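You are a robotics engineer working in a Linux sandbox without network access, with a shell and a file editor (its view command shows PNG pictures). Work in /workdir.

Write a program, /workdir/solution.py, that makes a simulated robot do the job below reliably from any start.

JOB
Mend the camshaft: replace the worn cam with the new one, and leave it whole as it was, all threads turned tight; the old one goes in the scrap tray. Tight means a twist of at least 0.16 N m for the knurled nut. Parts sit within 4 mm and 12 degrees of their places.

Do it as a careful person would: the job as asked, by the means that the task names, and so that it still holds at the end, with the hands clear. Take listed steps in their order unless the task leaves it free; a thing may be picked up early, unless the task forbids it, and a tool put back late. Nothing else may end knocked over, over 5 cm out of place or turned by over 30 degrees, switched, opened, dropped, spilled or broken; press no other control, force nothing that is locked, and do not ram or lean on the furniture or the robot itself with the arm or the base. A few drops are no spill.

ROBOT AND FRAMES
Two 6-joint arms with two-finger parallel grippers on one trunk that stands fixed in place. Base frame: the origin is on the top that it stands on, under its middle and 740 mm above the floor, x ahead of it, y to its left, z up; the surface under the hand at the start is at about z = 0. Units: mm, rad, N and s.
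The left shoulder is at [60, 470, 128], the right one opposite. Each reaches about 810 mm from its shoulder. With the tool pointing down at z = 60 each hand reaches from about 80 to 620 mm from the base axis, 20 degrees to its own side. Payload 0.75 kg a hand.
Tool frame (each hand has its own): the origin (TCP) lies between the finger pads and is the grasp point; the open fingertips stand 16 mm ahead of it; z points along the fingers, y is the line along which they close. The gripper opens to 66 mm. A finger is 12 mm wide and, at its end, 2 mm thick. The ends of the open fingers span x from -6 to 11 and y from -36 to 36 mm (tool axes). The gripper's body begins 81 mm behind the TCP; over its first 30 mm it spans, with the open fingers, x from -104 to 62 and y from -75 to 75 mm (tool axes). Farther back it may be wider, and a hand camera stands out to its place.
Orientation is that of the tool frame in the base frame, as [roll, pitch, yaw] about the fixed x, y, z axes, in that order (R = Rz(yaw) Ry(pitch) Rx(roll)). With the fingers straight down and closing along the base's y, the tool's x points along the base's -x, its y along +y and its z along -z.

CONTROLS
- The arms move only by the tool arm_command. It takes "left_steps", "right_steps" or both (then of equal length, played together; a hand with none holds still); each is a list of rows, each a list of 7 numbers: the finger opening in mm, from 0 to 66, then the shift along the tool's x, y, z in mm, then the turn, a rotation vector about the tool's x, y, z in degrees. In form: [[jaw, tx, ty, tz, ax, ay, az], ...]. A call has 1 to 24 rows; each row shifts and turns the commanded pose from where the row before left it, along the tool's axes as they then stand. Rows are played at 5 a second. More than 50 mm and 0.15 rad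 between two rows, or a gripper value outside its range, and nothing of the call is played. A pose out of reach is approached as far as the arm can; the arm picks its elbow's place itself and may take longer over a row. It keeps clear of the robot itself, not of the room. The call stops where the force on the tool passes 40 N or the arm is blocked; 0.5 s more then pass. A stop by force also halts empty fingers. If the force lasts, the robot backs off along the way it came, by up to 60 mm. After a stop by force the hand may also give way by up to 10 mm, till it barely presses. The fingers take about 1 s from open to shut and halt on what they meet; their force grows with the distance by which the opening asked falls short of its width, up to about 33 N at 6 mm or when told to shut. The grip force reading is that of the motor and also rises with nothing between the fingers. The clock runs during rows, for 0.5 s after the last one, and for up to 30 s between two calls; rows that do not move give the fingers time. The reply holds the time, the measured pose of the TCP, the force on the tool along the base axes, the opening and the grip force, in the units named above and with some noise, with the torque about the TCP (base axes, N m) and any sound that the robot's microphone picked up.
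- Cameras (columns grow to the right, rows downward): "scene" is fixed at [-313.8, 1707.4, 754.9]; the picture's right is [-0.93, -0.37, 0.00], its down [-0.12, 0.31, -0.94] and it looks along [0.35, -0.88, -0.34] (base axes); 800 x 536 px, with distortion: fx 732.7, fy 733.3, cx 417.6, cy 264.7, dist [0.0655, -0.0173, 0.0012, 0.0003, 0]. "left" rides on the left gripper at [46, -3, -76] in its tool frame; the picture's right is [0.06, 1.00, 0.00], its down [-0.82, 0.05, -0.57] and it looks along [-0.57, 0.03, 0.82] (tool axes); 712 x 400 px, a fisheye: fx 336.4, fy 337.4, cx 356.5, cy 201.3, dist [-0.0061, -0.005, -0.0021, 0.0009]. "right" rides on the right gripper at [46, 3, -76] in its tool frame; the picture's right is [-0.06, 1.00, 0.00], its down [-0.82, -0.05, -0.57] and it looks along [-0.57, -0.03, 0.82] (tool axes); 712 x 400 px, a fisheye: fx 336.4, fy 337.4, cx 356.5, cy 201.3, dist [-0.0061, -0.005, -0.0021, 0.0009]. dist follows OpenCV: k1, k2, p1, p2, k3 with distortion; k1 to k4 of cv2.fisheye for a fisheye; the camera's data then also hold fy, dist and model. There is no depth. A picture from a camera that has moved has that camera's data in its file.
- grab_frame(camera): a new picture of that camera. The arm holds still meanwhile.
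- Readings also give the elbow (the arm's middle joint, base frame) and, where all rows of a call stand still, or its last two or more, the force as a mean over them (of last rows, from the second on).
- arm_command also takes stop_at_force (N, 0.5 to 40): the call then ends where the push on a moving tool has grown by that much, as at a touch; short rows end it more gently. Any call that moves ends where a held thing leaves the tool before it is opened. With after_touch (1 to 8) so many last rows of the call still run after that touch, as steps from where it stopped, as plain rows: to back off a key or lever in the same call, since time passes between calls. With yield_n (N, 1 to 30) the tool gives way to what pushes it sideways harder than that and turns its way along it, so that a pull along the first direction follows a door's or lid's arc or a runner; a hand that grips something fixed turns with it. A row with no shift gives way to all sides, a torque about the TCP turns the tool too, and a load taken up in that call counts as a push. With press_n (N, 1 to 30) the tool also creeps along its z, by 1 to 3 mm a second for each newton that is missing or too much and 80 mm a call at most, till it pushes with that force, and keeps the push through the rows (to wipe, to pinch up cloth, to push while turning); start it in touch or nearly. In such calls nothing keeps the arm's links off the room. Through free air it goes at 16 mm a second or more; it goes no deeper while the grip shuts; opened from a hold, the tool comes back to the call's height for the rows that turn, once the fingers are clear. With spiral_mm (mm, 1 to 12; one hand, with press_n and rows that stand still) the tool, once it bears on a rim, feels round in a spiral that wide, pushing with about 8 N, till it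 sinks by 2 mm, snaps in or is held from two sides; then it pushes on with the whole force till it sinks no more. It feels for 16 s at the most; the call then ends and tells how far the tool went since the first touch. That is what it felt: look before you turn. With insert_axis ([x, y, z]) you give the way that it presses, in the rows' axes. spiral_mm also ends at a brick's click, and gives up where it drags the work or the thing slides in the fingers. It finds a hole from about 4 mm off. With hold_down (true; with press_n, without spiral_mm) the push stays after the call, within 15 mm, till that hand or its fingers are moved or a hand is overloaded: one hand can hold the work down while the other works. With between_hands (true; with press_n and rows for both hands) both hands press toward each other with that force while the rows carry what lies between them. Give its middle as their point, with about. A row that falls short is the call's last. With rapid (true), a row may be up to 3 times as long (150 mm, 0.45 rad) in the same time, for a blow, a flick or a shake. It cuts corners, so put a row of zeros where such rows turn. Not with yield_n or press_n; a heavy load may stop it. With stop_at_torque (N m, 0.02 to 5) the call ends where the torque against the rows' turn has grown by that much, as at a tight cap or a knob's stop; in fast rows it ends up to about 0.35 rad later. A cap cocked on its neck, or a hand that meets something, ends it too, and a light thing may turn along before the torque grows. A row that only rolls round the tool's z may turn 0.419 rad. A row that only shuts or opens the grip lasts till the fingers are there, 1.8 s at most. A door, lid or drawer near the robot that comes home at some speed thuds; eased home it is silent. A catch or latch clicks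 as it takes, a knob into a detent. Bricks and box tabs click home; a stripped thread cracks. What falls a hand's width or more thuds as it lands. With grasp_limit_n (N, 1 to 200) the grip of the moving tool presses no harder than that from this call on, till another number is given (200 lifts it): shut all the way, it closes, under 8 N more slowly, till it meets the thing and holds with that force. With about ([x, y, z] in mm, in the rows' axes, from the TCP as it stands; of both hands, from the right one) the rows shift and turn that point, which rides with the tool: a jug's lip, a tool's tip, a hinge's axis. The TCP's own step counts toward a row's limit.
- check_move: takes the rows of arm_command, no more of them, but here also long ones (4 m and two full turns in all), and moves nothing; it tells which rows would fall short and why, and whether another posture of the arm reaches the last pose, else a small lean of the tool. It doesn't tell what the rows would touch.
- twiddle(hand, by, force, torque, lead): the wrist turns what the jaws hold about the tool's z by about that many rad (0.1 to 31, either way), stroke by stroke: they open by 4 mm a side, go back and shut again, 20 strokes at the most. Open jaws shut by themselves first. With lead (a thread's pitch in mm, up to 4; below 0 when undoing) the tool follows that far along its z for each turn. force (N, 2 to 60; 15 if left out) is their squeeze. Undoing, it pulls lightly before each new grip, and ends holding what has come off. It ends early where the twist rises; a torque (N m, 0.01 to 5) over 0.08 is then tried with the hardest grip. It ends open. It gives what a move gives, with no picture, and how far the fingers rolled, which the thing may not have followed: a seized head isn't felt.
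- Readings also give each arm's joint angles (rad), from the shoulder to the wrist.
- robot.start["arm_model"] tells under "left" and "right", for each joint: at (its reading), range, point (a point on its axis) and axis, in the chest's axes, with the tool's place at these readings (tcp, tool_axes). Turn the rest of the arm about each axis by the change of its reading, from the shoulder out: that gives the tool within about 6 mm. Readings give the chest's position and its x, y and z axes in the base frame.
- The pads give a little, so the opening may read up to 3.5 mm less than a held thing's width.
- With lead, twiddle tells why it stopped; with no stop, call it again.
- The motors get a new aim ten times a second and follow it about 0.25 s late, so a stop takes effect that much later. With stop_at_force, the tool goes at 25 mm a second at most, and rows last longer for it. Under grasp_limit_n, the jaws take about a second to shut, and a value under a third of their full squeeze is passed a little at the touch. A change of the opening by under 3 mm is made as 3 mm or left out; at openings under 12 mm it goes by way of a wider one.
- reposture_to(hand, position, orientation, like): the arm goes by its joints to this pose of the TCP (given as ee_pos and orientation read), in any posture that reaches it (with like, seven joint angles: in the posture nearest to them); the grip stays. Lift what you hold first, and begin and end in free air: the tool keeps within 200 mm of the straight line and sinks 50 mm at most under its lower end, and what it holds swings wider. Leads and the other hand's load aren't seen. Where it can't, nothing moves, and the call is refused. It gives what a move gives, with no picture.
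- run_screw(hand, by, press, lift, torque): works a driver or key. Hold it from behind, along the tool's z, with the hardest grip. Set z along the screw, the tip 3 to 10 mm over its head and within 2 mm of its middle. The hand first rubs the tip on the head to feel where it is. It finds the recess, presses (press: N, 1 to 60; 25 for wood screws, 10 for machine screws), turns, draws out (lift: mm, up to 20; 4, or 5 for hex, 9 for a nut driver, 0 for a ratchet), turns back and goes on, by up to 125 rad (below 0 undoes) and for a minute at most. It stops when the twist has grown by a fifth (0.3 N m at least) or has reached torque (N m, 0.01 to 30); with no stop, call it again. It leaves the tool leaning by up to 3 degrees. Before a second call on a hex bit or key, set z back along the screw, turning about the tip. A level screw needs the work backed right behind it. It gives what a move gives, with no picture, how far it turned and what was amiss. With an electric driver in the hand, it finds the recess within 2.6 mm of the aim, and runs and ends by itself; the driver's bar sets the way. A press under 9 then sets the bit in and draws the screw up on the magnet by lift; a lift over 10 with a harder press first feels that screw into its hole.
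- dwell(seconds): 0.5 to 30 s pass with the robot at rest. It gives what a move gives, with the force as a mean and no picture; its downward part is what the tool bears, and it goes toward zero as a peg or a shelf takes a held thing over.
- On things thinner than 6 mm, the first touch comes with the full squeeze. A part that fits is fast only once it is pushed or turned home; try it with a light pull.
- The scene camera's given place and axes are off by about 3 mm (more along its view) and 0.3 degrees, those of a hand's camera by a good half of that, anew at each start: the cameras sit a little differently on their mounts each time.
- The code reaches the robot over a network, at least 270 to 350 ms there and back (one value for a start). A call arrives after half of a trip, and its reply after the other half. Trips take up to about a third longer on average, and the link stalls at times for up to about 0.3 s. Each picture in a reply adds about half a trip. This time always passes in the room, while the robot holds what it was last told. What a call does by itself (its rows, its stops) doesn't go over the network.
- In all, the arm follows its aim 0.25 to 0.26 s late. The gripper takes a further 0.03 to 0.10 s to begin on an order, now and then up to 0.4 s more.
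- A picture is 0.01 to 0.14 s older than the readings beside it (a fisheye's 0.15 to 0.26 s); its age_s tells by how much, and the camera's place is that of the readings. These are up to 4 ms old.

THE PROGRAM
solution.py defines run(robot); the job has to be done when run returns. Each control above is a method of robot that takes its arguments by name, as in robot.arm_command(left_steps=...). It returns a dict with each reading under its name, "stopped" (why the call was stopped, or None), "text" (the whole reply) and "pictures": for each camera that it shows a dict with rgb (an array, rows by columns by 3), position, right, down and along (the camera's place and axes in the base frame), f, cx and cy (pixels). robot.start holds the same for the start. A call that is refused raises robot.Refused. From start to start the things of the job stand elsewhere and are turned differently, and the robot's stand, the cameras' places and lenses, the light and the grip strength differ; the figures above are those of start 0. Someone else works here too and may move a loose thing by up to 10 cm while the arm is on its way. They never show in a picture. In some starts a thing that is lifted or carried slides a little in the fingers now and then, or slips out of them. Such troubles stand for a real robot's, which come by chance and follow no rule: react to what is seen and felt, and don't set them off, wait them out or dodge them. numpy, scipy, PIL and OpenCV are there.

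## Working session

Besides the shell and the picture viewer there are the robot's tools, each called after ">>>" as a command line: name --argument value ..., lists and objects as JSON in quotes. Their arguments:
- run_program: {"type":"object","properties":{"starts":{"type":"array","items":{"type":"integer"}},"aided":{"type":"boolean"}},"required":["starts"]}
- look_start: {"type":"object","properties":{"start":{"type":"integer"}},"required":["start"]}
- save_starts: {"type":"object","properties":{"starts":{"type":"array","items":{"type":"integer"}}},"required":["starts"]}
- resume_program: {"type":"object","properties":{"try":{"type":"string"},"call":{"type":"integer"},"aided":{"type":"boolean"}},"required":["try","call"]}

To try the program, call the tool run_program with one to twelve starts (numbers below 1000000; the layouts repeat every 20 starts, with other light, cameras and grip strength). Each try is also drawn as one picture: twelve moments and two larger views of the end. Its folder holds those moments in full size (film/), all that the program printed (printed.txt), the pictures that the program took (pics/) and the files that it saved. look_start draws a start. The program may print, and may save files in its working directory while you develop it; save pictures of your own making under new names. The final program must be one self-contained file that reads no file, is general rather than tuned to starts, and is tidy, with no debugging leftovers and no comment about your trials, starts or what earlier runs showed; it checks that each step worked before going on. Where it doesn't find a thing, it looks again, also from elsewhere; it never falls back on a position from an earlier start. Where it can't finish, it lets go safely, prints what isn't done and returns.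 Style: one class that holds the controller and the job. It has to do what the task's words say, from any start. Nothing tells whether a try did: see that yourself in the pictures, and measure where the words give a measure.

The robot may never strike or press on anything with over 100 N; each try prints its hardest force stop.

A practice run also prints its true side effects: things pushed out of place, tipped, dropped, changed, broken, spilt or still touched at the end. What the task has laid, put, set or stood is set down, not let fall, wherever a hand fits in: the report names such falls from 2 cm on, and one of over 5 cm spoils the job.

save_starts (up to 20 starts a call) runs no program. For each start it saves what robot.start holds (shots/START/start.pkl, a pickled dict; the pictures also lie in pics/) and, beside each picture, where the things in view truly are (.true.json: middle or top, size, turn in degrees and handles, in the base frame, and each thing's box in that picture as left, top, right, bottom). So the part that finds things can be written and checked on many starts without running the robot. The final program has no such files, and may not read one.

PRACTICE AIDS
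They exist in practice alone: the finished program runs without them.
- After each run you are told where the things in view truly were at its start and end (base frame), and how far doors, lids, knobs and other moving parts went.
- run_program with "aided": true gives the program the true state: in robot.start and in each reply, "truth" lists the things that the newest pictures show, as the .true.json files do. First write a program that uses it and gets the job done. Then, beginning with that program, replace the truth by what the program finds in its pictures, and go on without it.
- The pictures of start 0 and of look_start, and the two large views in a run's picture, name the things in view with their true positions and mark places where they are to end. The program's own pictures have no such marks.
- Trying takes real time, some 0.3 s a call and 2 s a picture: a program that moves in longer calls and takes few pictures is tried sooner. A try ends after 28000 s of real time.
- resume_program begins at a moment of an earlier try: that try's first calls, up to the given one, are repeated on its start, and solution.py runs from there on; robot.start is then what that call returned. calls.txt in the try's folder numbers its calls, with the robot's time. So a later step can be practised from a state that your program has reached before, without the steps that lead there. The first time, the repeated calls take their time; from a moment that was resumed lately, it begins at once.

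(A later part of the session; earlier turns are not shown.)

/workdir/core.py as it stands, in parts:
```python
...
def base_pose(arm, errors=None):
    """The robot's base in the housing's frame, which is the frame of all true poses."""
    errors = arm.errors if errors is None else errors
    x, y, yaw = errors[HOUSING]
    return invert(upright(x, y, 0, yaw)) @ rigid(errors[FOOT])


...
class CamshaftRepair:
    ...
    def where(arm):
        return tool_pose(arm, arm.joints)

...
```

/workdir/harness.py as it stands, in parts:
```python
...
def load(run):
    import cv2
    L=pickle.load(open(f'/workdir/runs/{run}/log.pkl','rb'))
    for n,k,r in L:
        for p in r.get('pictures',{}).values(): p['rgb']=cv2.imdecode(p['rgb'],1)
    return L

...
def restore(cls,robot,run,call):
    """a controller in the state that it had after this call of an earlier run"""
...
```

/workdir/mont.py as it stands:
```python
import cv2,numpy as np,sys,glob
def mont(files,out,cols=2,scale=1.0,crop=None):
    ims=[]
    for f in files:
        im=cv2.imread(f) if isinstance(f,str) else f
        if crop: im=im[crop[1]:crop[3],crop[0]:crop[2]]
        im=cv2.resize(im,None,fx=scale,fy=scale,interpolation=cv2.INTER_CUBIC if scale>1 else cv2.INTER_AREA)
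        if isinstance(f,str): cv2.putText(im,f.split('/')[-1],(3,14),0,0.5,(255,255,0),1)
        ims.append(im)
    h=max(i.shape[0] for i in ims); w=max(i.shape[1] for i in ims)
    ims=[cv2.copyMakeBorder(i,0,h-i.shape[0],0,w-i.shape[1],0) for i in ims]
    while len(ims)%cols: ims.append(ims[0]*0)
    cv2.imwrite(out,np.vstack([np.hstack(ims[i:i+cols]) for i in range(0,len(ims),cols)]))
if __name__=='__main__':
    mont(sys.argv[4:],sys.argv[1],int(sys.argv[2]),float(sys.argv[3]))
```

```bash
cd /workdir; cat p4_shapes.py
```

```text
# ---------------------------------------------------------------- what the things look like

UP = np.array([0.0, 0, 1])
# One finger from its tip back, y counted outward from the pad (tool frame).
FINGER = np.array([[[-1.6, 0, 16], [8.4, 0, 16], [8.4, 2, 16], [-1.6, 2, 16]],
                   [[-19, 0, -76], [28, 0, -76], [28, 55, -76], [-19, 55, -76]]], float)
# The housing's frame stands on the table under the shaft, with x toward the column of switches.
DIAL_RADIUS, DIAL_HEIGHT = 58.0, 50.5
FLANGE = ((-62.0, -85, 0), (86.0, 85, 5))
BODY = ((-62.0, -64, 5), (84, 64, 50))
SWITCHES = ((52.0, -16, 50), (79, 16, 158))
PLATE = ((80.0, -21.8, 50), (84.0, 21.8, 158))
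STACK = ((-25.0, -25, 60), (25, 25, 172))
TRAY = ((-64.0, -54, 0), (64, 54, 35))
TRAY_FLOOR = 4.0
TRAY_WALLS = [((-65, -55, 0), (-59, 55, 35)), ((59, -55, 0), (65, 55, 35)),
              ((-65, -55, 0), (65, -49, 35)), ((-65, 49, 0), (65, 55, 35))]
# The robot's own post and the feet of its arms, in the base frame.
STAND = [((-42, -42, 0), (42, 42, 50)), ((-32, -28, 0), (28, 28, 120)),
         ((-55, -16, 0), (6, 16, 200)), ((-130, -16, 0), (-20, 16, 420)),
         *(((back, y - half, 0), (front, y + half, top)) for y in (470, -470)
           for back, front, half, top in ((-40, 160, 98, 16), (-5, 125, 65, 200), (-135, 0, 55, 55)))]
# How a hand can be tilted with its fingertips on the table. The farthest two lie a quarter turn apart.
TILTS = np.radians([0, 15, -15, 27, -27, 39, -39, -51])
HEX_TOP, NUT_SEAT, NUT_START, STUD_TOP, PITCH = 156.0, 156.0, 164.0, 171.4, 1.25


def ring(radius, height, count=24):
    angles = np.linspace(0, 2 * np.pi, count, endpoint=False)
    return np.c_[radius * np.cos(angles), radius * np.sin(angles), np.full(count, float(height))]


def polygon(corners, height, spacing):
    """Points along the sides of a level polygon, and their outward directions. The corners go anticlockwise."""
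    points, normals = [], []
    for first, second in zip(corners, np.roll(corners, -1, 0)):
        side = np.append(second - first, 0)
        count = max(int(np.linalg.norm(side) / spacing) - 1, 1)
        points += [np.append(first, height) + side * share for share in np.arange(1, count + 1) / (count + 1)]
        normals += [np.cross(side, UP) / np.linalg.norm(side)] * count
    return np.array(points), np.array(normals)


def rectangle(box, height, margin=0.0, spacing=8.0):
    (x0, y0, _), (x1, y1, _) = np.add(box, [[-margin], [margin]])
    return polygon(np.array([[x0, y0], [x1, y0], [x1, y1], [x0, y1]]), height, spacing)


def unhidden(eye, points, boxes, margin=1.5):
    """Which points can be seen from the eye past these boxes."""
    free = np.ones(len(points), bool)
    rays = eye - points + 1e-9
    for low, high in boxes:
        first, second = (np.subtract(low, margin) - points) / rays, (np.add(high, margin) - points) / rays
        free &= np.maximum(first, second).min(1) < np.maximum(np.minimum(first, second).max(1), 0)
    return free


def edge(points, outward, shade, shown=slice(None), tangents=None):
    tangents = np.cross(UP, outward) if tangents is None else tangents
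    return points[shown], tangents[shown], outward[shown], shade


def circle(radius, height, count):
    return edge(ring(radius, height, count), ring(1, 0, count), "any")


def silhouette(eye, points, outward, bottom, top):
    """Lift the points of an upright body's footprint to the height at which the eye sees its outline."""
    facing = ((eye - points) * outward).sum(1) > 0
    return np.c_[points[:, :2], np.where(facing == (eye[2] > top), bottom, top)]


def housing_outline(eye):
    tall = [STACK, SWITCHES, PLATE]
    rim = ring(DIAL_RADIUS, DIAL_HEIGHT, 90)
    spokes = np.vstack([ring(radius, DIAL_HEIGHT, 6) for radius in np.arange(26, 37, 2)])
    across = np.cross(UP, spokes) / np.hypot(*spokes[:, :2].T)[:, None]
    flange, flange_out = rectangle(FLANGE, 0, spacing=6)
    flange = silhouette(eye, flange, flange_out, 0, FLANGE[1][2])
    plate, plate_out = rectangle(PLATE, PLATE[1][2], spacing=2)
    far = (((eye - plate) * plate_out).sum(1) < 0) & (plate_out[:, 0] > -0.5)
    stud = ring(3.08, STUD_TOP, 14)
    return [edge(rim, ring(1, 0, 90), "light", unhidden(eye, rim, tall)),
            edge(spokes, across, None, unhidden(eye, spokes, tall)),
            edge(flange, flange_out, "grey", unhidden(eye, flange, tall + [BODY]) & (flange_out[:, 1] != 0)),
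            edge(plate, plate_out, "grey", far & unhidden(eye, plate, [STACK])),
            edge(stud, ring(1, 0, 14), "grey", np.full(14, np.hypot(*eye[:2]) < 0.7 * (eye[2] - STUD_TOP)))]


def housing_patches(eye):
    """Coloured patches of the assembled unit: those that are round about the shaft, and the others."""
    tall = [STACK, SWITCHES, PLATE]
    around = np.vstack([rectangle(FLANGE, 0, margin, 22)[0] for margin in (7, 22)])
    column = np.vstack([rectangle(SWITCHES, height, -8, 6)[0] + [3, 0, 0] for height in (110, 158)])
    patches = [(np.vstack([ring(43, DIAL_HEIGHT, 16), ring(55, DIAL_HEIGHT)]), "white", 3, tall),
               (ring(63, DIAL_HEIGHT), "white", -1, tall), (ring(63, DIAL_HEIGHT), "grey", 1, tall),
               (np.vstack([ring(13, 173, 10), ring(20, 154, 12)]), "golden", 2, []),
               (rectangle(FLANGE, 5, -6, 22)[0], "grey", 2, tall), (around, "table", 2, tall + [BODY]),
               (column, "dark", 1, [STACK])]
    patches = [(points if eye is None else points[unhidden(eye, points, boxes, 0)], shade, weight)
               for points, shade, weight, boxes in patches]
    return patches[:4], patches[4:]


def tray_patches(eye):
    inside, around = rectangle(TRAY, 18, -10, 14)[0], rectangle(TRAY, 18, 20, 14)[0]
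    return ([(np.vstack([ring(20, 18, 6), ring(45, 18, 14)]), "steel", 2), (ring(105, 18), "table", 1)],
            [(inside, "steel", 2), (inside, "dark", 1), (around, "table", 2)])


def tray_outline(eye):
    rim, out = rectangle(TRAY, 0, spacing=4)
    off_the_corners = (TRAY[1][:2] - abs(rim[:, :2])).max(1) > 12
    return [edge(silhouette(eye, rim, out, 0, TRAY[1][2]), out, "steel", off_the_corners)]


def make_housing():
    return Record(name="camshaft unit", kind="unit", outline=housing_outline, patches=housing_patches, radius=DIAL_RADIUS,
                  turns=np.radians(np.arange(-60, 61, 6)), reaches=SHARP, least_edges=45, place=np.eye(4),
                  boxes=[FLANGE, BODY, SWITCHES, PLATE, STACK])


def make_tray():
    return Record(name="scrap tray", kind="tray", outline=tray_outline, patches=tray_patches, radius=TRAY[1][0],
                  turns=np.radians(np.arange(-90, 90, 6)), reaches=SOFT, least_edges=48, place=None, boxes=TRAY_WALLS)


def drum(eye, rim, out, bottom, top, shade):
    """The outline of an upright body with this footprint, from any side: along its rims and along its two flanks."""
    facing = ((eye - rim) * out).sum(1) > 0
    flanks = np.flatnonzero(facing != np.roll(facing, 1)).repeat(5)
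    points = rim[flanks] + np.resize(np.linspace(bottom + 1, top - 1, 5), len(flanks))[:, None] * UP
    return [edge(silhouette(eye, rim, out, bottom, top), out, shade),
            edge(points, out[flanks], shade, tangents=np.tile(UP, (len(flanks), 1)))]


def beside(eye, edges, radius, bottom, top):
    """Those parts of some edges that are seen neither before nor behind a cylinder round the z axis."""
    kept = []
    for points, tangents, out, shade in edges:
        rays = points - eye + 1e-9
        limits = np.sort((np.array([[bottom], [top]]) - eye[2]) / rays[:, 2], axis=0)
        nearest = np.clip(-(rays[:, :2] @ eye[:2]) / (rays[:, :2] ** 2).sum(1), *limits)
        kept.append(edge(points, out, shade, np.hypot(*(eye + nearest[:, None] * rays)[:, :2].T) > radius, tangents))
    return kept


def make_part(name, shade, seat, rim, height, outline, any_outline, pitches, turned_patches=(), neck=0.0):
    """A part of the stack, with the footprint `rim` above its neck. Its frame lies in the middle of its underside.

    `outline` lists the edges that tell its pose best while it lies face up, `any_outline` those for any way of lying.
    `pitches` are the angles, in degrees from face up, at which it may come to rest or to lean after a fall.
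    """
    radius, seat = -rim[:, 0].min(), upright(0, 0, seat)
    face = np.vstack([ring(radius - 2.5, height, 20), ring(11.5, height, 10)])

    def patches(eye):
        around = ring(radius + 8, height / 2)
        if eye is not None:
            around = silhouette(eye, ring(radius + 3, 0), ring(1, 0), neck, height)
        return [(face, shade, 2), (around[3:-2] if turned_patches else around, shade, -2)], list(turned_patches)

    part = Record(name=name, kind=shade, radius=radius, neck=neck, height=height, seat=seat, place=seat, outline=outline,
                  any_outline=any_outline, patches=patches, reaches=SHARP, least_edges=25, lobed=bool(turned_patches),
                  rim=rim, hull=np.vstack([rim + neck * UP, rim + height * UP, ring(12, 0)]), lie=np.eye(4), tumbled=False,
                  boxes=[((-radius, -radius, 0), (rim[:, 0].max(), radius, height))])
    part.turns = np.radians(np.arange(0, 360, 6) if part.lobed else [0])
    part.lies = [resting(part, rigid(turn=(0, pitch, 0))) for pitch in np.radians(pitches)]
    part.grips = grips_on(part, np.eye(4), [0])
    return part


def make_nut():
    rim, out = ring(16.9, 0, 72), ring(1, 0, 72)

    def outline(eye):
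        return [edge(silhouette(eye, rim, out, 3.2, 16.5), out, "any"), circle(5.2, 17, 20)]

    def any_outline(eye):
        knurl = beside(eye, drum(eye, rim, out, 4.3, 16.5, "golden"), 13.5, 0, 4)
        collar = beside(eye, drum(eye, ring(12.9, 0, 36), out[::2], 0, 4, "golden"), 17, 4, 17)
        return knurl + collar + ([circle(5, 17, 20)] if eye[2] > 17 else [circle(5, 0, 20), circle(12.6, 0, 36)])

    return make_part("nut", "golden", NUT_START, ring(17, 0), 17, outline, any_outline, (0, 50, 90, 130, 180), neck=3)


def make_spacer(name, seat):
    """While a spacer lies flat, its sides mirror whatever is round it, so only the edges of its face count."""
    def outline(eye):
        return [circle(15.65, 10 * (eye[2] > 10), 60), circle(8.8, 10 * (eye[2] > 10), 30)]

    def any_outline(eye):
        return drum(eye, ring(15.9, 0, 48), ring(1, 0, 48), 0, 10, "steel") + outline(eye)

    return make_part(name, "steel", seat, ring(16, 0), 10, outline, any_outline, (0, 50, 90))


def make_cam(name, shade, seat):
    """A cam, with its lobe along its x."""
    corners = ring(1, 0, 72) * np.interp(abs(wrap(np.arange(72) * np.pi / 36)), np.radians([20, 35]), [31, 23])[:, None]
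    rim, out = polygon(corners[:, :2], 0, 9)
    bore, bore_out = polygon(ring(8.5, 0, 6)[:, :2], 11, 1.5)
    arrow, arrow_out = polygon(np.array([[29, 0], [13.5, 5.8], [13.5, -5.8]]), 11, 1.7)

    def outline(eye):
        side_hidden = ((eye - rim) * out).sum(1) < 0
        return [edge(silhouette(eye, rim, out, 0, 11), out, shade, side_hidden | (np.linalg.norm(eye) > 230)),
                edge(bore, -bore_out, shade, ((eye - bore) * bore_out).sum(1) > 0), edge(arrow, -arrow_out, shade)]

    def any_outline(eye):
        return drum(eye, rim, out, 0, 11, shade) + [edge(bore * [1, 1, eye[2] > 11], bore_out, "any"),
                                                    edge(arrow, -arrow_out, "any", np.full(len(arrow), eye[2] > 40))]

    lobe = np.array([[x, y, 11] for x in (23, 27) for y in (-9, -5.5, 5.5, 9)], float)
    mark = np.array([[15.5, -2.5, 11], [15.5, 2.5, 11], [19, 0, 11], [22, 0, 11]])
    cam = make_part(name, shade, seat, corners, 11, outline, any_outline, (0, 90, 180), [(lobe, shade, 1), (mark, shade, -1)])
    cam.noted = False
    # On edge, a cam stands on its lobe or has rolled till the lobe's corner stops it.
    cam.lies += [resting(cam, cam.lies[1] @ upright(0, 0, 0, roll)) for roll in np.radians([62, -62])]
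    return cam


def middle(part, place):
    return carry(place, (0, 0, part.height / 2))


def underside(part, place):
    return carry(place, part.hull)[:, 2].min()


def face_up(place):
    return place[2, 2] > 0.7


def resting(part, place):
    """The part turned as at this place, but with its middle over the origin and resting on the table."""
    return rigid((*-middle(part, place)[:2], -underside(part, place))) @ place


def settled(lie, place):
    """The pose nearest to this place in which a part lies in this way."""
    return levelled(place @ invert(lie)) @ lie


def grips_on(part, place, tilts):
    """The tool's poses, in the part's frame, for holding it across a level diameter where it lies.

    The hand is tilted about that diameter by each of the given angles, in the positive ones with its camera on top.
    """
    flat, grips = abs(place[2, 2]) > 0.7, []
    if not flat:
        yaws = np.arctan2(place[1, 2], place[0, 2]) + np.array([0, np.pi])
    else:
        yaws = heading(place) + np.radians([0, 30, -30, 180, 150, -150] if part.lobed else np.arange(0, 360, 30))
    for tilt, yaw in itertools.product(tilts, yaws):
        frame, depth = upright(*middle(part, place), yaw), 5 if flat else 8
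        if flat:
            frame[2, 3] = underside(part, place) + part.neck * face_up(place) + 1.5 + 5 * (np.cos(tilt) + abs(np.sin(tilt)))
        across = carry(invert(frame) @ place, part.hull)[:, 1]
        grips.append(frame @ rigid((0, (across.min() + across.max()) / 2, 0), (0, tilt, 0))
                     @ OVERTURNED @ rigid((-PAD_MIDDLE, 0, depth - TIP)))
    return invert(place) @ grips


def span(part, grip):
    """How wide the part is between the fingers."""
    return np.ptp(part.hull @ grip[:3, 1])


def opening_for(part):
    """How wide to open the fingers round a loose part."""
    return min(2 * part.radius + 24, OPEN)


def tipped(part, place, grip):
    """How the part lies once the hand that holds it so has tilted as far as it can, the way that turns its face up."""
    tool = place @ grip
    ends = [resting(part, rigid(turn=tool[:3, 1] * (limit - np.arcsin(tool[2, 0]))) @ place) for limit in (TILTS.min(), TILTS.max())]
    return max(ends, key=lambda end: end[2, 2])


def tipping_grips(part, place):
    """The grips by which a part on edge can be laid over, and one on its face stood on edge, a cam on its lobe."""
    grips = grips_on(part, place, TILTS)
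    lobe, _, face = np.transpose([tipped(part, place, grip)[2, :3] for grip in grips])
    return grips[face > 0.6 if place[2, 2] > -0.7 else (face > -0.05) & ((lobe < -0.95) | (not part.lobed))]


def shaft_grips(part, place):
    """The grips that keep the fingers off the switches with the part at this place on the shaft, the handiest first."""
    along = (place @ part.grips)[:, 0, 0]
    order = np.argsort(along)
    return part.grips[order[abs(along[order]) > abs(along).max() - 0.05] if part.lobed else order]


def on_shaft(part):
    return part.place is not None and np.hypot(*part.place[:2, 3]) < 10


def finger_outline(eye):
    """The tips of the open fingers and the flanks next to them (tool frame)."""
    back, edges = np.linspace(2, 22, 11)[:, None], []
    far, near, outer = FINGER[0, :3] + [0, OPEN / 2, 0]
    for side in ([1, 1, 1], [1, -1, 1]):
        for points, outward in ((np.linspace(far, near, 10)[1:-1], [0, -1, 0]),
                                (far + back * [-0.18, 0, -1], [-1, -1, 0]), (outer + back * [0.17, 0.5, -1], [1, 0, 0])):
            edges.append(edge(points * side, np.tile(outward, (len(points), 1)) * side, "dark",
                              tangents=np.gradient(points, axis=0) * side))
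    return edges


def hand_points(width):
    """Points on the outside of a hand that is open this wide (tool frame)."""
    fingers = [(x * (1 + back / 45), side * (width / 2 + 3 + 0.55 * back), TIP - back)
               for back in (0, 12, 24, 36, 52, 70) for x in (-6, 11) for side in (-1, 1)]
    body = [(x, y, -72) for x in np.linspace(-106, 68, 8) for y in np.linspace(-77, 77, 7)]
    wrist = [(x, y, z) for z, x0, x1, half in ((-115, -106, 75, 77), (-165, -60, 60, 60), (-220, -60, 60, 60))
             for x in (x0, 0, x1) for y in (-half, 0, half) if x or y]
    return np.array([(0, 0, TIP + 2)] + fingers + body + wrist)


def gap_to_box(points, box):
    return np.linalg.norm(np.maximum(np.maximum(box[0] - points, points - box[1]), 0), axis=-1)
```

```bash
cd /workdir; sed -n '371,520p' runs/040_start7605/out.txt | cut -c1-200; sed -n '186,202p' runs/040_start7605/out.txt | cut -c1-200
```

```text
#349 608s   mount nut
#349 608s     fetch left nut arr
#349       choose_grip left nut arr ->  left tilt 0 True
#349 608s       pick left nut (2 0 20.5 0)
#349         travel left (-83 209 99.9 -60) -> None [-0.9 -0.9 -1.3][-0.  -0.3 -0.1]
#352         sight views nut (-74 194 -0.6 -60) 30 -> True  fit 64 0.70 [ 0.3  0.2 -1.1][0. 0. 0.](-74 194 -1.8 -60)
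#352         slide left (-73 191 43.7 -60) 120 -> True [-1.8 -0.9  0.5][ 0.  -0.1  0.3] F[0 0 3]
#353         slide left (-73 191 18.7 -60) 50 -> True [-0.5 -0.3  0.4][ 0.1 -0.  -0.3] F[ 0 -1  3]
#354         grasp left nut (2 0 20.5 0) -> True w 33.0
#356         slide left (-73 191 58.7 -60) -> True [1.8 0.1 2.7][0.2 0.2 0. ] F[ 1 -2 -6]
#357 622s     put_on nut
#357 622s       face_shaft (2 0 205.5 0)
#357         travel left (2 0 205.5 0) -> None [-0.5  0.8 -1.3][ 0.2  0.1 -0.1]
#360           sight_load view -> None [ 4.7  0.1 18.3][-0.1  1.2  0.1] fit 55 0.60 [-2.2  0.1  2.2][ 0.1  1.2 -0.1]
#360         sight_housing view -> True  fit 91 0.95 [-0.2 -0.1  0.2][-0. -0.  0.]
#360       move_load left (0 0 164.0 0) 175.4 -> -4.3 [-1.3  0.2 -4.3][0.2 0.5 0.1] F[ 0  2 -3]
#362         move_load left (0 0 164.0 0) 161.4 25 -> 8.0 [-1.3 -0.1  8. ][-1.   0.1  0.2] F[ 3 -6  1]
#362       thread_on (0 0 164.0 0) 171.4 -> True q6 1.19 T 0.03 (5 0 181.1 0)
#366       release left -> None 
#368 640s       leave_shaft 
#368         slide left (5 2 206.0 0) 100 -> True [ 0.6  0.9 -3.2][ 0.2 -0.1  0.1] F[-4 12 -5]
#369 642s     locate nut
#369 642s       sight_on_shaft nut
#369 642s         face_shaft (-25 0 210.0 0)
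#369           travel left (-25 0 210.0 0) -> None [-1.3 -0.1  0.6][0.2 0.1 0.2]
#371           sight_housing view -> True  fit 122 0.84 [ 0.1 -0.1  0.1][-0.1  0.   0.1]
#371         sight views nut (0 0 164.0 0) 0 -> True  fit 73 0.79 [ 1.  -0.1 -1.8][0.  0.2 0. ](1 -0 162.4 0)
#371 643s   reach_down_shaft nut
#371 643s     face_shaft (-22 0 220.5 0)
#371       travel left (-22 0 220.5 0) -> None [-0.9  1.2 -2.3][ 0.4 -0.  -0. ]
#373       sight_housing view -> True  fit 124 0.85 [-0.2 -0.   0.1][-0.1 -0.  -0.1]
#373     slide left (2 0 210.5 0) -> True [-1.6  1.  -0.6][0.2 0.1 0. ] F[-5 10 -4]
#374     slide left (2 0 198.5 0) 100 -> True [ 0.7  1.3 -1. ][ 0.1  0.1 -0.1] F[  4 -11   2]
#376     slide left (2 0 184.5 0) 40 -> True [0.6 0.7 0.6][-0.1  0.3 -0.1] F[ 0 -1 -2]
#378 652s   do_up_nut 
#378     regrip_nut 2.8 -> None 
#383     roll -2.8 -> True q6 -2.79 T 0.02 (-0 3 191.7 132)
#399 set_jaw left 66.0 -> None w 66.0
#400 687s locate nut
#400 687s   sight_on_shaft nut
#400 687s     face_shaft (-25 0 210.0 0)
#400       travel left (-25 0 210.0 0) -> None [0.1 0.6 3.8][-0.2  0.2  0.1]
#404       sight_housing view -> True  fit 131 0.93 [0.4 0.  0.1][ 0.  -0.1  0.1]
#404     sight views nut (0 0 164.0 0) 0 -> False  fit 48 0.52 [-15.1  -0.2   2.3][-0.1  0.1 -0.1]
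#404     sight views nut (0 0 156.0 0) 0 -> False  fit 49 0.53 [-12.1  -1.6  10. ][-0.   0.1 -0.1]
#404 694s     face_shaft (-21 -14 210.0 34)
#404       travel left (-21 -14 210.0 34) -> None [-0.1 -0.5 -0.1][-0.3 -0.  -0.1]
#406       sight_housing view -> True  fit 104 0.83 [-0.3  0.3 -0.1][ 0.1 -0.  -0.1]
#406     sight views nut (0 0 164.0 0) 0 -> False  fit 43 0.47 [-12.8 -10.1   4.4][ 0.1  0.1 -0.1]
#406     sight views nut (0 0 156.0 0) 0 -> False  fit 45 0.49 [-12.2  -9.9  11.3][ 0.1  0.1 -0.2]
#406 697s     face_shaft (-21 14 210.0 -34)
#406       travel left (-21 14 210.0 -34) -> None [0.1 0.4 1.8][0.  0.1 0. ]
#408       sight_housing view -> True  fit 108 0.86 [ 0.3 -0.3 -0.1][ 0.  -0.1 -0.1]
#408     sight views nut (0 0 164.0 0) 0 -> False  fit 48 0.52 [-12.9   8.5   2.9][ 0.   0.2 -0.1]
#408     sight views nut (0 0 156.0 0) 0 -> False  fit 50 0.54 [-9.6  5.5 10.1][ 0.   0.  -0.1]
#408 701s   feel_on_shaft nut
#408 701s     reach_down_shaft nut
#408 701s       face_shaft (-22 0 220.5 0)
#408         travel left (-22 0 220.5 0) -> None [ 0.3  0.8 -1. ][-0.   0.1  0.1]
#410         sight_housing view -> True  fit 133 0.91 [-0.2 -0.1  0. ][ 0.  -0.   0.1]
#410       slide left (2 0 210.5 0) -> True [-0.6  0.6 -0.6][0.  0.1 0.3] F[-4 10 -4]
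#411       slide left (2 0 198.5 0) 100 -> True [-0.6  0.7  1.8][-0.1  0.1  0.2] F[  4 -11   4]
#413       slide left (2 0 184.5 0) 40 -> True [ 1.4 -0.2 -1.2][0.  0.1 0.2] F[  5 -14   3]
#414     grasp left nut (2 0 20.5 0) -> False w 0.0
#416 713s     leave_shaft 
#416       slide left (1 0 206.0 -0) 100 -> True [-0.2  0.3  0.1][ 0.2 -0.1 -0.1] F[-4 12 -4]
#417 714s   search nut
#417 714s       retire left
#417     travel right (-25 -65 230.0 69) -> None [ 1.5 -0.3  0.6][-0.3  0.1 -0.2]
#420 722s     sight_tumbled view nut (0 0 0.0 0) 140
#420       make_out views nut views -> True 0/0.21/0.36 51/0.35/0.61 47/0.36/0.57 49/0.38/0.57 -14/0.18/0.37 at [  98.4 -132.5    7. ] axis [0. 0. 1.]
#420 722s     examine right nut
#420       travel right (70 -167 100.0 50) -> None [1.8 0.7 2.1][0.  0.4 0.2]
#422       travel right (120 -172 100.0 119) -> None [0.1 0.9 1.5][-0.3 -0.1 -0.4]
#424       make_out views nut views -> True 230/0.64/0.76 90/0.32/0.62 23/0.23/0.54 115/0.35/0.73 167/0.43/0.79 at [  98.7 -132.4    5.2] axis [0. 0. 1.]
#424 730s fasten nut
#424 730s   mount nut
#424 730s     fetch left nut arr
#424       choose_grip left nut arr ->  right tilt -15 False
#424 730s       pick right nut (0 -0 21.9 120)
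#424 730s         examine right nut
#424           travel right (70 -167 100.0 50) -> None [1.6 1.5 2.4][-0.1  0.2 -0.3]
#426           travel right (120 -172 100.0 119) -> None [-0.1  0.   1.1][-0.3  0.1 -0.4]
#428           make_out views nut views -> True 244/0.66/0.79 at [  99.1 -132.     4.5] axis [0. 0. 1.]
#428         travel right (99 -132 87.9 122) -> None [-0.2  1.   1.3][-0.2  0.2  0. ]
#429         slide right (99 -132 42.9 122) 120 -> True [ 0.5  1.7 -0.3][-0.1 -0.1 -0.1] F[1 0 2]
#430         slide right (99 -132 17.9 122) 50 -> True [-0.8  0.9  0.9][-0.2  0.1 -0.3] F[2 1 3]
#431         grasp right nut (0 -0 21.9 120) -> True w 33.0
#433         slide right (99 -132 57.9 122) -> True [1.8 1.  2.9][-0.4  0.1  0.1] F[ 1  1 -6]
#434 749s       set_down right left (2 0 20.5 0)
#434         choose_spot right left (2 0 20.5 0) -> (-135 105 0.0 30) 
#434         travel right (-134 105 121.9 150) -> None [1.7 2.1 4.5][-0.4 -0.1  0. ]
#438 756s         lay right (-135 105 0.0 30)
#438           move_load right (-135 105 0.0 30) 12.0 120 -> -4.9 [-1.4 -1.4 -4.9][-0.4  0.6 -0.2] F[ 0 -1  1]
#439           move_load right (-135 105 0.0 30) -1.0 40 -> -2.3 [-0.9 -0.8 -2.3][-0.   0.4  0.1] F[0 1 2]
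#440           release right -> None 
#442           slide right (-135 104 63.2 150) 100 -> True [-0.9  0.2 -0.7][ 0.2 -0.2  0.1] F[ 0  0 -5]
#443       choose_grip left nut arr ->  left tilt 0 True
#443 764s       pick left nut (2 0 20.5 0)
#443 764s           retire right
#443         travel left (-151 96 96.8 30) -> None [ 0.6 -0.4 -1.3][0.2 0.1 0.1]
#448         sight views nut (-135 104 -3.7 30) 30 -> True  fit 70 0.76 [0.6 1.4 0.9][ 0.1  0.1 -0. ](-133 106 -2.8 30)
#448         slide left (-130 107 42.7 30) 120 -> True [-1.4 -0.8 -0.4][ 0.1  0.1 -0.1] F[0 0 2]
#449         slide left (-130 107 17.7 30) 50 -> True [ 0.3 -0.8  0.2][ 0.1  0.1 -0.1] F[0 0 3]
#450         grasp left nut (2 0 20.5 0) -> True w 33.0
#452         slide left (-130 107 57.7 30) -> True [-0.4 -0.1  1.5][-0.1 -0.1 -0.2] F[ 0 -1 -5]
#453 786s     put_on nut
#453 786s       face_shaft (2 0 205.5 0)
#453         travel left (2 0 205.5 0) -> None [-0.3  0.9  1.6][-0.1  0.2  0.1]
#456           sight_load view -> None [ 2.3 -0.  17.9][-0.1  0.5  0.1] fit 57 0.62 [ 0.2 -0.   2.6][ 0.1  0.5 -0.1]
#456         sight_housing view -> True  fit 88 0.95 [0.  0.1 0.2][-0. -0.  0.]
#456       move_load left (0 0 164.0 0) 175.4 -> -0.8 [-0.4  0.4 -0.8][ 0.2  0.4 -0.3] F[ 0  2 -3]
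#458         move_load left (0 0 164.0 0) 161.4 25 -> 1.9 [0.8 0.5 1.9][ 0.   0.1 -0.1] F[  5 -13   2]
#458       thread_on (0 0 164.0 0) 171.4 -> True q6 1.19 T 0.01 (3 1 181.2 -0)
#459       release left -> None 
#461 797s       leave_shaft 
#461         slide left (3 1 206.0 0) 100 -> True [0.5 1.  1.6][-0.2  0.1  0. ] F[-1  4 -2]
#462 799s     locate nut
#462 799s       sight_on_shaft nut
#462 799s         face_shaft (-25 0 210.0 0)
#462           travel left (-25 0 210.0 0) -> None [0.  1.  1.2][-0.1 -0.  -0. ]
#464           sight_housing view -> True  fit 117 0.81 [-0.1  0.3  0.1][-0. -0. -0.]
#464         sight views nut (0 0 164.0 -0) 0 -> True  fit 70 0.76 [ 1.2 -0.1 -1.8][ 0.1  0.3 -0. ](1 -0 162.2 -0)
#464 800s   reach_down_shaft nut
#464 800s     face_shaft (-22 0 220.5 0)
#464       travel left (-22 0 220.5 0) -> None [1.2 0.6 0.9][ 0.1 -0.   0. ]
#466       sight_housing view -> True  fit 123 0.85 [-0.2 -0.4  0. ][-0.  -0.   0.1]
#466     slide left (2 0 210.5 0) -> True [ 1.2 -0.6  1.1][-0.   0.1  0.2] F[-4 11 -3]
#467     slide left (2 0 198.5 0) 100 -> True [1.3 0.4 0.2][-0.2  0.2  0.2] F[ 2 -4  0]
#469     slide left (2 0 184.5 0) 40 -> True [ 1.2 -0.1 -0.4][-0.1  0.2  0.1] F[  5 -13   4]
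#470 808s   do_up_nut 
#470     regrip_nut 2.8 -> None 
#475     roll -2.8 -> True q6 -2.79 T 0.06 (-1 2 182.1 132)
#476     regrip_nut 2.8 -> None 
#481     roll -2.8 -> True q6 -2.79 T 0.03 (-1 2 186.2 132)
#482     regrip_nut 2.8 -> None 
#487     roll -2.8 -> True q6 -2.79 T 0.08 (-2 3 176.0 132)
#488     regrip_nut 2.8 -> None 
#493     roll -2.8 -> True q6 -2.79 T 0.04 (-0 1 183.0 132)
#494     regrip_nut 2.8 -> None 
#499     roll -2.8 -> True q6 -2.79 T 0.08 (-1 3 183.3 132)
#500     regrip_nut 2.8 -> None 
#505     roll -2.8 -> True q6 -2.79 T 0.05 (-1 1 177.9 132)
#507     regrip_nut 2.8 -> None 
#513     roll -2.8 -> True q6 -2.79 T 0.02 (-1 2 181.5 132)
#515     regrip_nut 2.8 -> None 
#520     roll -2.8 -> True q6 -2.78 T 0.09 (-2 3 181.3 132)
#522     regrip_nut 2.8 -> None 
#539     roll -2.8 -> False q6 2.58 T -0.03 (1 3 184.3 80)
#541       roll 2.5 -> True q6 2.56 T 0.26 (1 3 184.3 78)
#198       slide right (-150 -93 55.7 -30) -> True [0.1 0.3 1.6][ 0.3 -0.1  0.3] F[ 0  1 -4]
#199 367s   put_in_tray right
#199 367s     search scrap tray
#199       travel right (7 -86 230.0 40) -> None [-0.9  0.   0.6][ 0.1  0.2 -0.2]
#202         sight_load view -> None [ 0.8  0.1 18. ][-0.5 -1.2 30.7] fit 53 0.65 [ 1.6  0.6 -0.5][ 0.8 -1.  -0.7]
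#202       sight views scrap tray (124 -210 0.0 57) 140 -> True  fit 70 0.78 [ 9.7 -0.5 -2.7][6.9 0.4 0.1](124 -213 -2.7 57)
#202     travel right (126 -213 92.0 1) -> None [-1.2  0.4 -4.6][-0.5 -0.4  0.5]
#203 375s     lay right (124 -213 4.0 -30)
#203       move_load right (124 -213 4.0 -30) 16.0 120 -> -0.1 [-0.4  0.8 -0.1][ 0.1 -0.1  0.2] F[1 1 3]
#204       move_load right (124 -213 4.0 -30) 3.0 40 -> -0.2 [-0.3  0.6 -0.2][ 0.  -0.1 -0. ] F[0 1 4]
#205       release right -> None 
#207       slide right (126 -212 65.9 1) 100 -> True [-0.1  0.5  1.9][-0.   0.2 -0.1] F[ 1  0 -4]
#208 382s   search scrap tray
#208     travel right (70 -258 230.0 40) -> None [-1.9  2.1 -0.2][ 0.1 -0.2  0.1]
#210     sight views scrap tray (124 -213 0.0 57) 140 -> True  fit 90 1.00 [-15.    6.1  -0.3][-1.3  1.8 -0.5](120 -211 -0.3 57)
#210 384s renew new cam
#210 384s   mount new cam
```

```bash
cd /workdir; cat harness.py dbg.py tr.py; sed -n '376,402p' runs/040_start7605/calls.txt | cut -c1-220; ls runs/040_start7605 runs/040_start7605/film
```

```text
import pickle, numpy as np, time
class Logged:
    """records every call and reply"""
    def __init__(s, robot):
        s.job=None; s.states={}; s.robot=robot; s.Refused=robot.Refused; s.start=robot.start; s.log=[('start',{},robot.start)]
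    def snap(s):
        if s.job: s.states[len(s.log)-1]=snapshot(s.job)
    def __getattr__(s,name):
        def call(**kw):
            s.snap(); r=getattr(s.robot,name)(**kw); s.log.append((name,kw,r)); return r
        return call
    def save(s):
        import cv2
        s.snap(); pickle.dump(s.states,open('states.pkl','wb'))
        out=[]
        for n,k,r in s.log:
            r=dict(r); r['pictures']={c:dict(p,rgb=cv2.imencode('.png',p['rgb'])[1]) for c,p in r.get('pictures',{}).items()}; out.append((n,k,r))
        pickle.dump(out,open('log.pkl','wb'))
def load(run):
    import cv2
    L=pickle.load(open(f'/workdir/runs/{run}/log.pkl','rb'))
    for n,k,r in L:
        for p in r.get('pictures',{}).values(): p['rgb']=cv2.imdecode(p['rgb'],1)
    return L

def main(robot,body):
    """runs body(logged robot); prints go to out.txt, only the last lines are shown"""
    import contextlib,traceback
    r=Logged(robot)
    with open('out.txt','w') as f, contextlib.redirect_stdout(f):
        try: body(r)
        except Exception: print(traceback.format_exc()[-900:])
    r.save(); L=open('out.txt').readlines(); print(''.join([l for l in L if 'DROPPED' in l or l.startswith(('Stopped','The hands'))]+(L[-3:] if any('Traceback' in l for l in L) else []))[-700:])
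TAIL=3


KEEP=('prior','prior_covariance','errors','covariance','sightings','sag','friction','aim','jaw','grip','joints','width')
def snapshot(j):
    import copy
    return dict(arms=[dict({k:copy.copy(getattr(a,k)) for k in KEEP},load=a.load and a.load.name) for a in (j.left,j.right)],
                places=[t.place for t in j.things],seats=[(getattr(t,'seat',None),getattr(t,'noted',None)) for t in j.things],lies=[(getattr(t,'lie',None),getattr(t,'tumbled',None)) for t in j.things],busy=j.busy and j.busy.hand,table=copy.copy(j.table))
def restore(cls,robot,run,call):
    """a controller in the state that it had after this call of an earlier run"""
    now=robot.start; robot.start=first_start(run); j=cls(robot); robot.start=now
    s=pickle.load(open(f'/workdir/runs/{run}/states.pkl','rb'))[call]
    for a,d in zip((j.left,j.right),s['arms']):
        vars(a).update(d); a.load=next((t for t in j.things if getattr(t,'name',0)==d['load']),None) if d['load'] else None
    for t,p in zip(j.things,s['places']): t.place=p
    for t,(l,u) in zip(j.things,s.get('lies',[])):
        if l is not None: t.lie,t.tumbled=l,u
    for t,(l,u) in zip(j.things,s.get('seats',[])):
        if l is not None: t.seat,t.noted=l,u
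    j.busy=s['busy'] and getattr(j,s['busy']); j.table=s['table']
    if 'left_ee_pos' in now: j.take_in(now)
    else: j.reply=dict(time=0)
    return j

def first_start(run):
    import glob,os
    for d in sorted(glob.glob('/workdir/runs/*_'+run.split('_')[1]),reverse=True):
        if os.path.basename(d)<=run and os.path.exists(d+'/log.pkl'):
            s=load(os.path.basename(d))[0][2]
            if s.get('time')==0: return s
from core import *
import core
from mont import mont
np.set_printoptions(precision=2,suppress=True,linewidth=220)
def overlay(pic,view,items,s=2,box=None):
    im=pic['rgb'][...,::-1].copy()
    im[cv2.morphologyEx(view.clear,cv2.MORPH_GRADIENT,np.ones((2,2)))>0]=(255,0,255)
    im=cv2.resize(im,None,fx=s,fy=s,interpolation=cv2.INTER_CUBIC)
    for pose,pts,col in items:
        for u in project(view,carry(pose,pts)):
            if abs(u).max()<3000: cv2.circle(im,tuple(np.round(((u+.5)*s-.5)*16).astype(int)),16,col,-1,cv2.LINE_AA,4)
    if box is not None:
        c=project(view,box[0][:3,3]); x,y=int(np.clip(c[0]-box[1]/2,0,712-box[1])*s),int(np.clip(c[1]-box[2]/2,0,400-box[2])*s); im=im[y:y+int(box[2]*s),x:x+int(box[1]*s)]
    return im
def outl(outline,pose): return np.vstack([e[0] for e in outline(invert(pose)[:3,3])])
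def campose(p): return framed(p['position'],[p['right'],p['down'],p['along']])
class Fake:
    def __init__(s,start): s.start=start

class EndOfLog(Exception): pass
class Replay:
    """plays logged replies back in order"""
    class Refused(Exception): pass
    def __init__(s,L): s.L=L; s.i=0; s.start=L[0][2]
    def __getattr__(s,name):
        def call(**kw):
            s.i+=1
            if s.i>=len(s.L): raise EndOfLog
            assert s.L[s.i][0]==name,(s.i,s.L[s.i][0],name)
            return s.L[s.i][2]
        return call
import pickle
LAY=pickle.load(open('/workdir/layouts.pkl','rb'))
def true_place(t,shaft):
    """truth record -> pose in the housing frame"""
    if 'top' in t: return upright(t['top'][0]-shaft[0],t['top'][1]-shaft[1],0,np.radians(t['yaw']))
    a=np.radians(t['yaw']-90*(t['name']!='scrap tray')); c=np.array(t['centre'],float)-[shaft[0],shaft[1],0]
    if t['name'].endswith('cam'): c[:2]-=4*np.array([np.cos(a),np.sin(a)])
    return upright(c[0],c[1],c[2]-t['size'][2]/2,a)
def shaft_of(run): return np.array(LAY[int(run.split('start')[1])%20]['cam switch housing']['centre'][:2])-[12,0]
def fmt(b): return '%s %s'%(np.round(b[:3],1),np.round(np.degrees(b[3:]),1))
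import sys
from harness import load
L=load(sys.argv[1]); last=None
for m,(n,k,r) in enumerate(L):
    t=[(t['centre'],t['yaw'],t['tilt']) for t in r.get('truth',[]) if sys.argv[2] in t['name'] and 'centre' in t and (len(sys.argv)<4 or t['centre'][2]<int(sys.argv[3]))]
    if t and t!=last or r.get('heard'): print(m,t,r.get('left_width'),r.get('heard') or '',end=' | ')
    last=t or last
376 651.3 s arm_command
377 652.3 s arm_command
378 653.3 s arm_command
379 654.9 s arm_command
380 656.4 s arm_command
381 657.4 s arm_command
382 658.6 s arm_command
383 662.2 s arm_command
384 664.3 s arm_command
385 668.1 s arm_command
386 669.5 s arm_command
387 670.5 s arm_command
388 672.2 s arm_command
389 673.6 s arm_command
390 674.6 s arm_command
391 676.1 s arm_command
392 677.1 s arm_command
393 678.7 s arm_command
394 680.3 s arm_command
395 681.4 s arm_command
396 682.8 s arm_command
397 683.8 s arm_command
398 685.4 s arm_command
399 687.4 s arm_command
400 688.9 s arm_command
401 692.6 s arm_command
402 694.1 s arm_command
runs/040_start7605:
calls.txt
film
film.png
log.pkl
out.txt
pics
printed.txt
solution.py
states.pkl

runs/040_start7605/film:
00_0s.png
01_38s.png
02_88s.png
03_115s.png
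04_169s.png
05_242s.png
06_336s.png
07_469s.png
08_645s.png
09_757s.png
10_889s.png
11_988s.png
```

```bash
cd /workdir; cat > t20.py <<'E'
import sys,pickle
from dbg import *
from harness import load,restore
run=sys.argv[1]; a,b=int(sys.argv[2]),int(sys.argv[3])
L=pickle.load(open(f'runs/{run}/log.pkl','rb')); S=pickle.load(open(f'runs/{run}/states.pkl','rb'))
class R: start=L[0][2]
import harness; harness.first_start=lambda run:L[0][2]
for i in range(a,b):
    n,k,r=L[i]; j=restore(CamshaftRepair,R,run,i); T=j.where(j.left)
    rows=np.array(k.get('left_steps',[[0]*7]))
    nut=[(t['centre'],t['tilt']) for t in r.get('truth',[]) if 'nut' in t['name']]
    print(i,n[:8],len(rows),'jaw',rows[0,0],'sum',rows[:,1:].sum(0).round(1),{x:y for x,y in k.items() if 'steps' not in x and n=='arm_command'},'->',T[:3,3].round(1),'aimz',(base_pose(j.left)@j.left.aim)[2,3].round(1),'q6 %.2f'%j.left.joints[5],'w',r['left_width'],'F',r['left_contact_force'],r.get('stopped') or '',r.get('heard') or '',nut)
E
python3 t20.py 040_start7605 374 402
```

```text
374 arm_comm 3 jaw 44.0 sum [ 5.1  2.2 -0.1  1.1 -0.5 -0.2] {} -> [ 58.8 479.3 326.1] aimz 220.7 q6 -0.00 w 43.9 F [6.7, -15.9, 4.3]   [([245.0, -10.0, 172.0], 0)]
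375 arm_comm 1 jaw 44.0 sum [-1.4  0.3  4.7 -0.7  0.4  0. ] {} -> [ 58.8 479.3 326.1] aimz 216.0 q6 -0.00 w 43.9 F [3.6, -11.2, 2.4]   [([245.0, -10.0, 172.0], 0)]
376 arm_comm 4 jaw 44.0 sum [ 0.5 -0.3 10.3  0.6 -0.4  0.3] {} -> [ 58.8 479.3 326.1] aimz 205.7 q6 -0.00 w 43.9 F [4.7, -15.1, 4.1]   [([245.0, -10.0, 172.0], 0)]
377 arm_comm 1 jaw 44.0 sum [-0.4 -0.5  4.7 -0.6  0.5 -0.2] {} -> [ 58.8 479.3 326.1] aimz 201.1 q6 -0.00 w 43.9 F [-0.1, -0.8, -2.2]   [([245.0, -10.0, 172.0], 0)]
378 arm_comm 1 jaw 48.0 sum [0. 0. 0. 0. 0. 0.] {} -> [ 58.8 479.3 326.1] aimz 201.1 q6 -0.00 w 47.9 F [-1.2, 5.9, -3.5]   [([245.0, -10.0, 172.0], 0)]
379 arm_comm 4 jaw 48.0 sum [  0.    0.    0.    0.    0.  -92.4] {} -> [ 58.8 479.3 326.1] aimz 201.1 q6 -0.00 w 47.9 F [3.0, -6.5, 2.0]   [([245.0, -10.0, 172.0], 0)]
380 arm_comm 3 jaw 48.0 sum [-2.9  3.8 -5.5  0.5  0.7  0.4] {} -> [ 58.8 479.3 326.1] aimz 206.5 q6 -0.00 w 47.9 F [6.0, -13.0, 3.4]   [([245.0, -10.0, 172.0], 0)]
381 arm_comm 1 jaw 48.0 sum [ 0.2 -0.2  5.7 -0.5 -0.7  0. ] {} -> [ 58.8 479.3 326.1] aimz 200.8 q6 -0.00 w 47.9 F [0.5, -3.5, 0.2]   [([245.0, -10.0, 172.0], 0)]
382 arm_comm 1 jaw 0.0 sum [0. 0. 0. 0. 0. 0.] {} -> [ 58.8 479.3 326.1] aimz 200.8 q6 -0.00 w 32.6 F [-0.7, 1.8, -1.1]   [([245.0, -10.0, 172.0], 0)]
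383 arm_comm 14 jaw 0.0 sum [  2.8 -13.6   1.5   0.    0.  320.7] {'stop_at_torque': 0.14} -> [ 58.8 479.3 326.1] aimz 199.2 q6 -0.00 w 32.6 F [3.0, -7.0, 7.7]   [([247.0, -10.0, 179.0], 1)]
384 arm_comm 1 jaw 48.0 sum [0. 0. 0. 0. 0. 0.] {} -> [ 58.8 479.3 326.1] aimz 199.2 q6 -0.00 w 47.9 F [0.1, 1.7, -1.2]  thud [([335.0, -143.0, 17.0], 46)]
385 arm_comm 14 jaw 48.0 sum [   0.     0.     0.     0.     0.  -320.5] {} -> [ 58.8 479.3 326.1] aimz 199.2 q6 -0.00 w 47.9 F [-0.7, 3.4, -2.7]   [([344.0, -141.0, 9.0], 0)]
386 arm_comm 3 jaw 48.0 sum [ 1.1 -5.   6.  -0.1 -0.8  0.1] {} -> [ 58.8 479.3 326.1] aimz 193.4 q6 -0.00 w 47.9 F [-4.5, 10.8, -3.3]   [([344.0, -141.0, 9.0], 0)]
387 arm_comm 1 jaw 48.0 sum [-1.4  2.4 -6.3  0.1  0.5 -0. ] {} -> [ 58.8 479.3 326.1] aimz 199.7 q6 -0.00 w 47.9 F [2.5, -9.9, 3.2]   [([344.0, -141.0, 9.0], 0)]
388 arm_comm 1 jaw 0.0 sum [0. 0. 0. 0. 0. 0.] {} -> [ 58.8 479.3 326.1] aimz 199.7 q6 -0.00 w 7.1 F [-0.7, 1.7, -0.1]   [([344.0, -141.0, 9.0], 0)]
389 arm_comm 1 jaw 48.0 sum [0. 0. 0. 0. 0. 0.] {} -> [ 58.8 479.3 326.1] aimz 199.7 q6 -0.00 w 47.6 F [3.1, -7.0, 0.5]   [([344.0, -141.0, 9.0], 0)]
390 arm_comm 1 jaw 48.0 sum [ 0.   0.   0.   0.   0.  -0.6] {} -> [ 58.8 479.3 326.1] aimz 199.7 q6 -0.00 w 47.6 F [-1.4, 5.2, -3.2]   [([344.0, -141.0, 9.0], 0)]
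391 arm_comm 3 jaw 48.0 sum [2.2 0.9 3.4 0.1 0.1 0.1] {} -> [ 58.8 479.3 326.1] aimz 196.3 q6 -0.00 w 47.6 F [-1.3, 4.3, -1.8]   [([344.0, -141.0, 9.0], 0)]
392 arm_comm 1 jaw 48.0 sum [-2.6  0.5 -4.2 -0.2 -0.3  0. ] {} -> [ 58.8 479.3 326.1] aimz 200.4 q6 -0.00 w 47.6 F [0.9, -2.5, -0.4]   [([344.0, -141.0, 9.0], 0)]
393 arm_comm 1 jaw 0.0 sum [0. 0. 0. 0. 0. 0.] {} -> [ 58.8 479.3 326.1] aimz 200.4 q6 -0.00 w 7.1 F [0.5, 1.9, 1.0]   [([344.0, -141.0, 9.0], 0)]
394 arm_comm 1 jaw 48.0 sum [0. 0. 0. 0. 0. 0.] {} -> [ 58.8 479.3 326.1] aimz 200.4 q6 -0.00 w 47.6 F [3.6, -8.9, 3.5]   [([344.0, -141.0, 9.0], 0)]
395 arm_comm 1 jaw 48.0 sum [ 0.   0.   0.   0.   0.  -0.1] {} -> [ 58.8 479.3 326.1] aimz 200.4 q6 -0.00 w 47.6 F [3.7, -8.3, 2.9]   [([344.0, -141.0, 9.0], 0)]
396 arm_comm 3 jaw 48.0 sum [ 2.2 -1.6  6.7  0.1  0.   0.2] {} -> [ 58.8 479.3 326.1] aimz 193.8 q6 -0.00 w 47.6 F [0.9, -4.8, 3.2]   [([344.0, -141.0, 9.0], 0)]
397 arm_comm 1 jaw 48.0 sum [-0.5 -0.1 -5.4  0.1  0.6 -0. ] {} -> [ 58.8 479.3 326.1] aimz 199.2 q6 -0.00 w 47.6 F [-0.7, 1.7, -1.6]   [([344.0, -141.0, 9.0], 0)]
398 arm_comm 1 jaw 0.0 sum [0. 0. 0. 0. 0. 0.] {} -> [ 58.8 479.3 326.1] aimz 199.2 q6 -0.00 w 7.1 F [3.0, -7.5, 1.6]   [([344.0, -141.0, 9.0], 0)]
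399 arm_comm 1 jaw 66.0 sum [0. 0. 0. 0. 0. 0.] {} -> [ 58.8 479.3 326.1] aimz 199.2 q6 -0.00 w 66.0 F [-0.1, 1.0, -0.8]   [([344.0, -141.0, 9.0], 0)]
400 arm_comm 3 jaw 66.0 sum [  0.1  -1.2 -25.4  -0.4  -0.7  -0.3] {} -> [ 58.8 479.3 326.1] aimz 224.6 q6 -0.00 w 66.0 F [-4.1, 11.2, -6.2]   [([344.0, -141.0, 9.0], 0)]
401 arm_comm 14 jaw 66.0 sum [ 14.3  17.4 -12.3   0.7   1.3  92.8] {} -> [ 58.8 479.3 326.1] aimz 235.9 q6 -0.00 w 66.0 F [4.3, -11.9, 4.1]   [([344.0, -141.0, 9.0], 0)]
```

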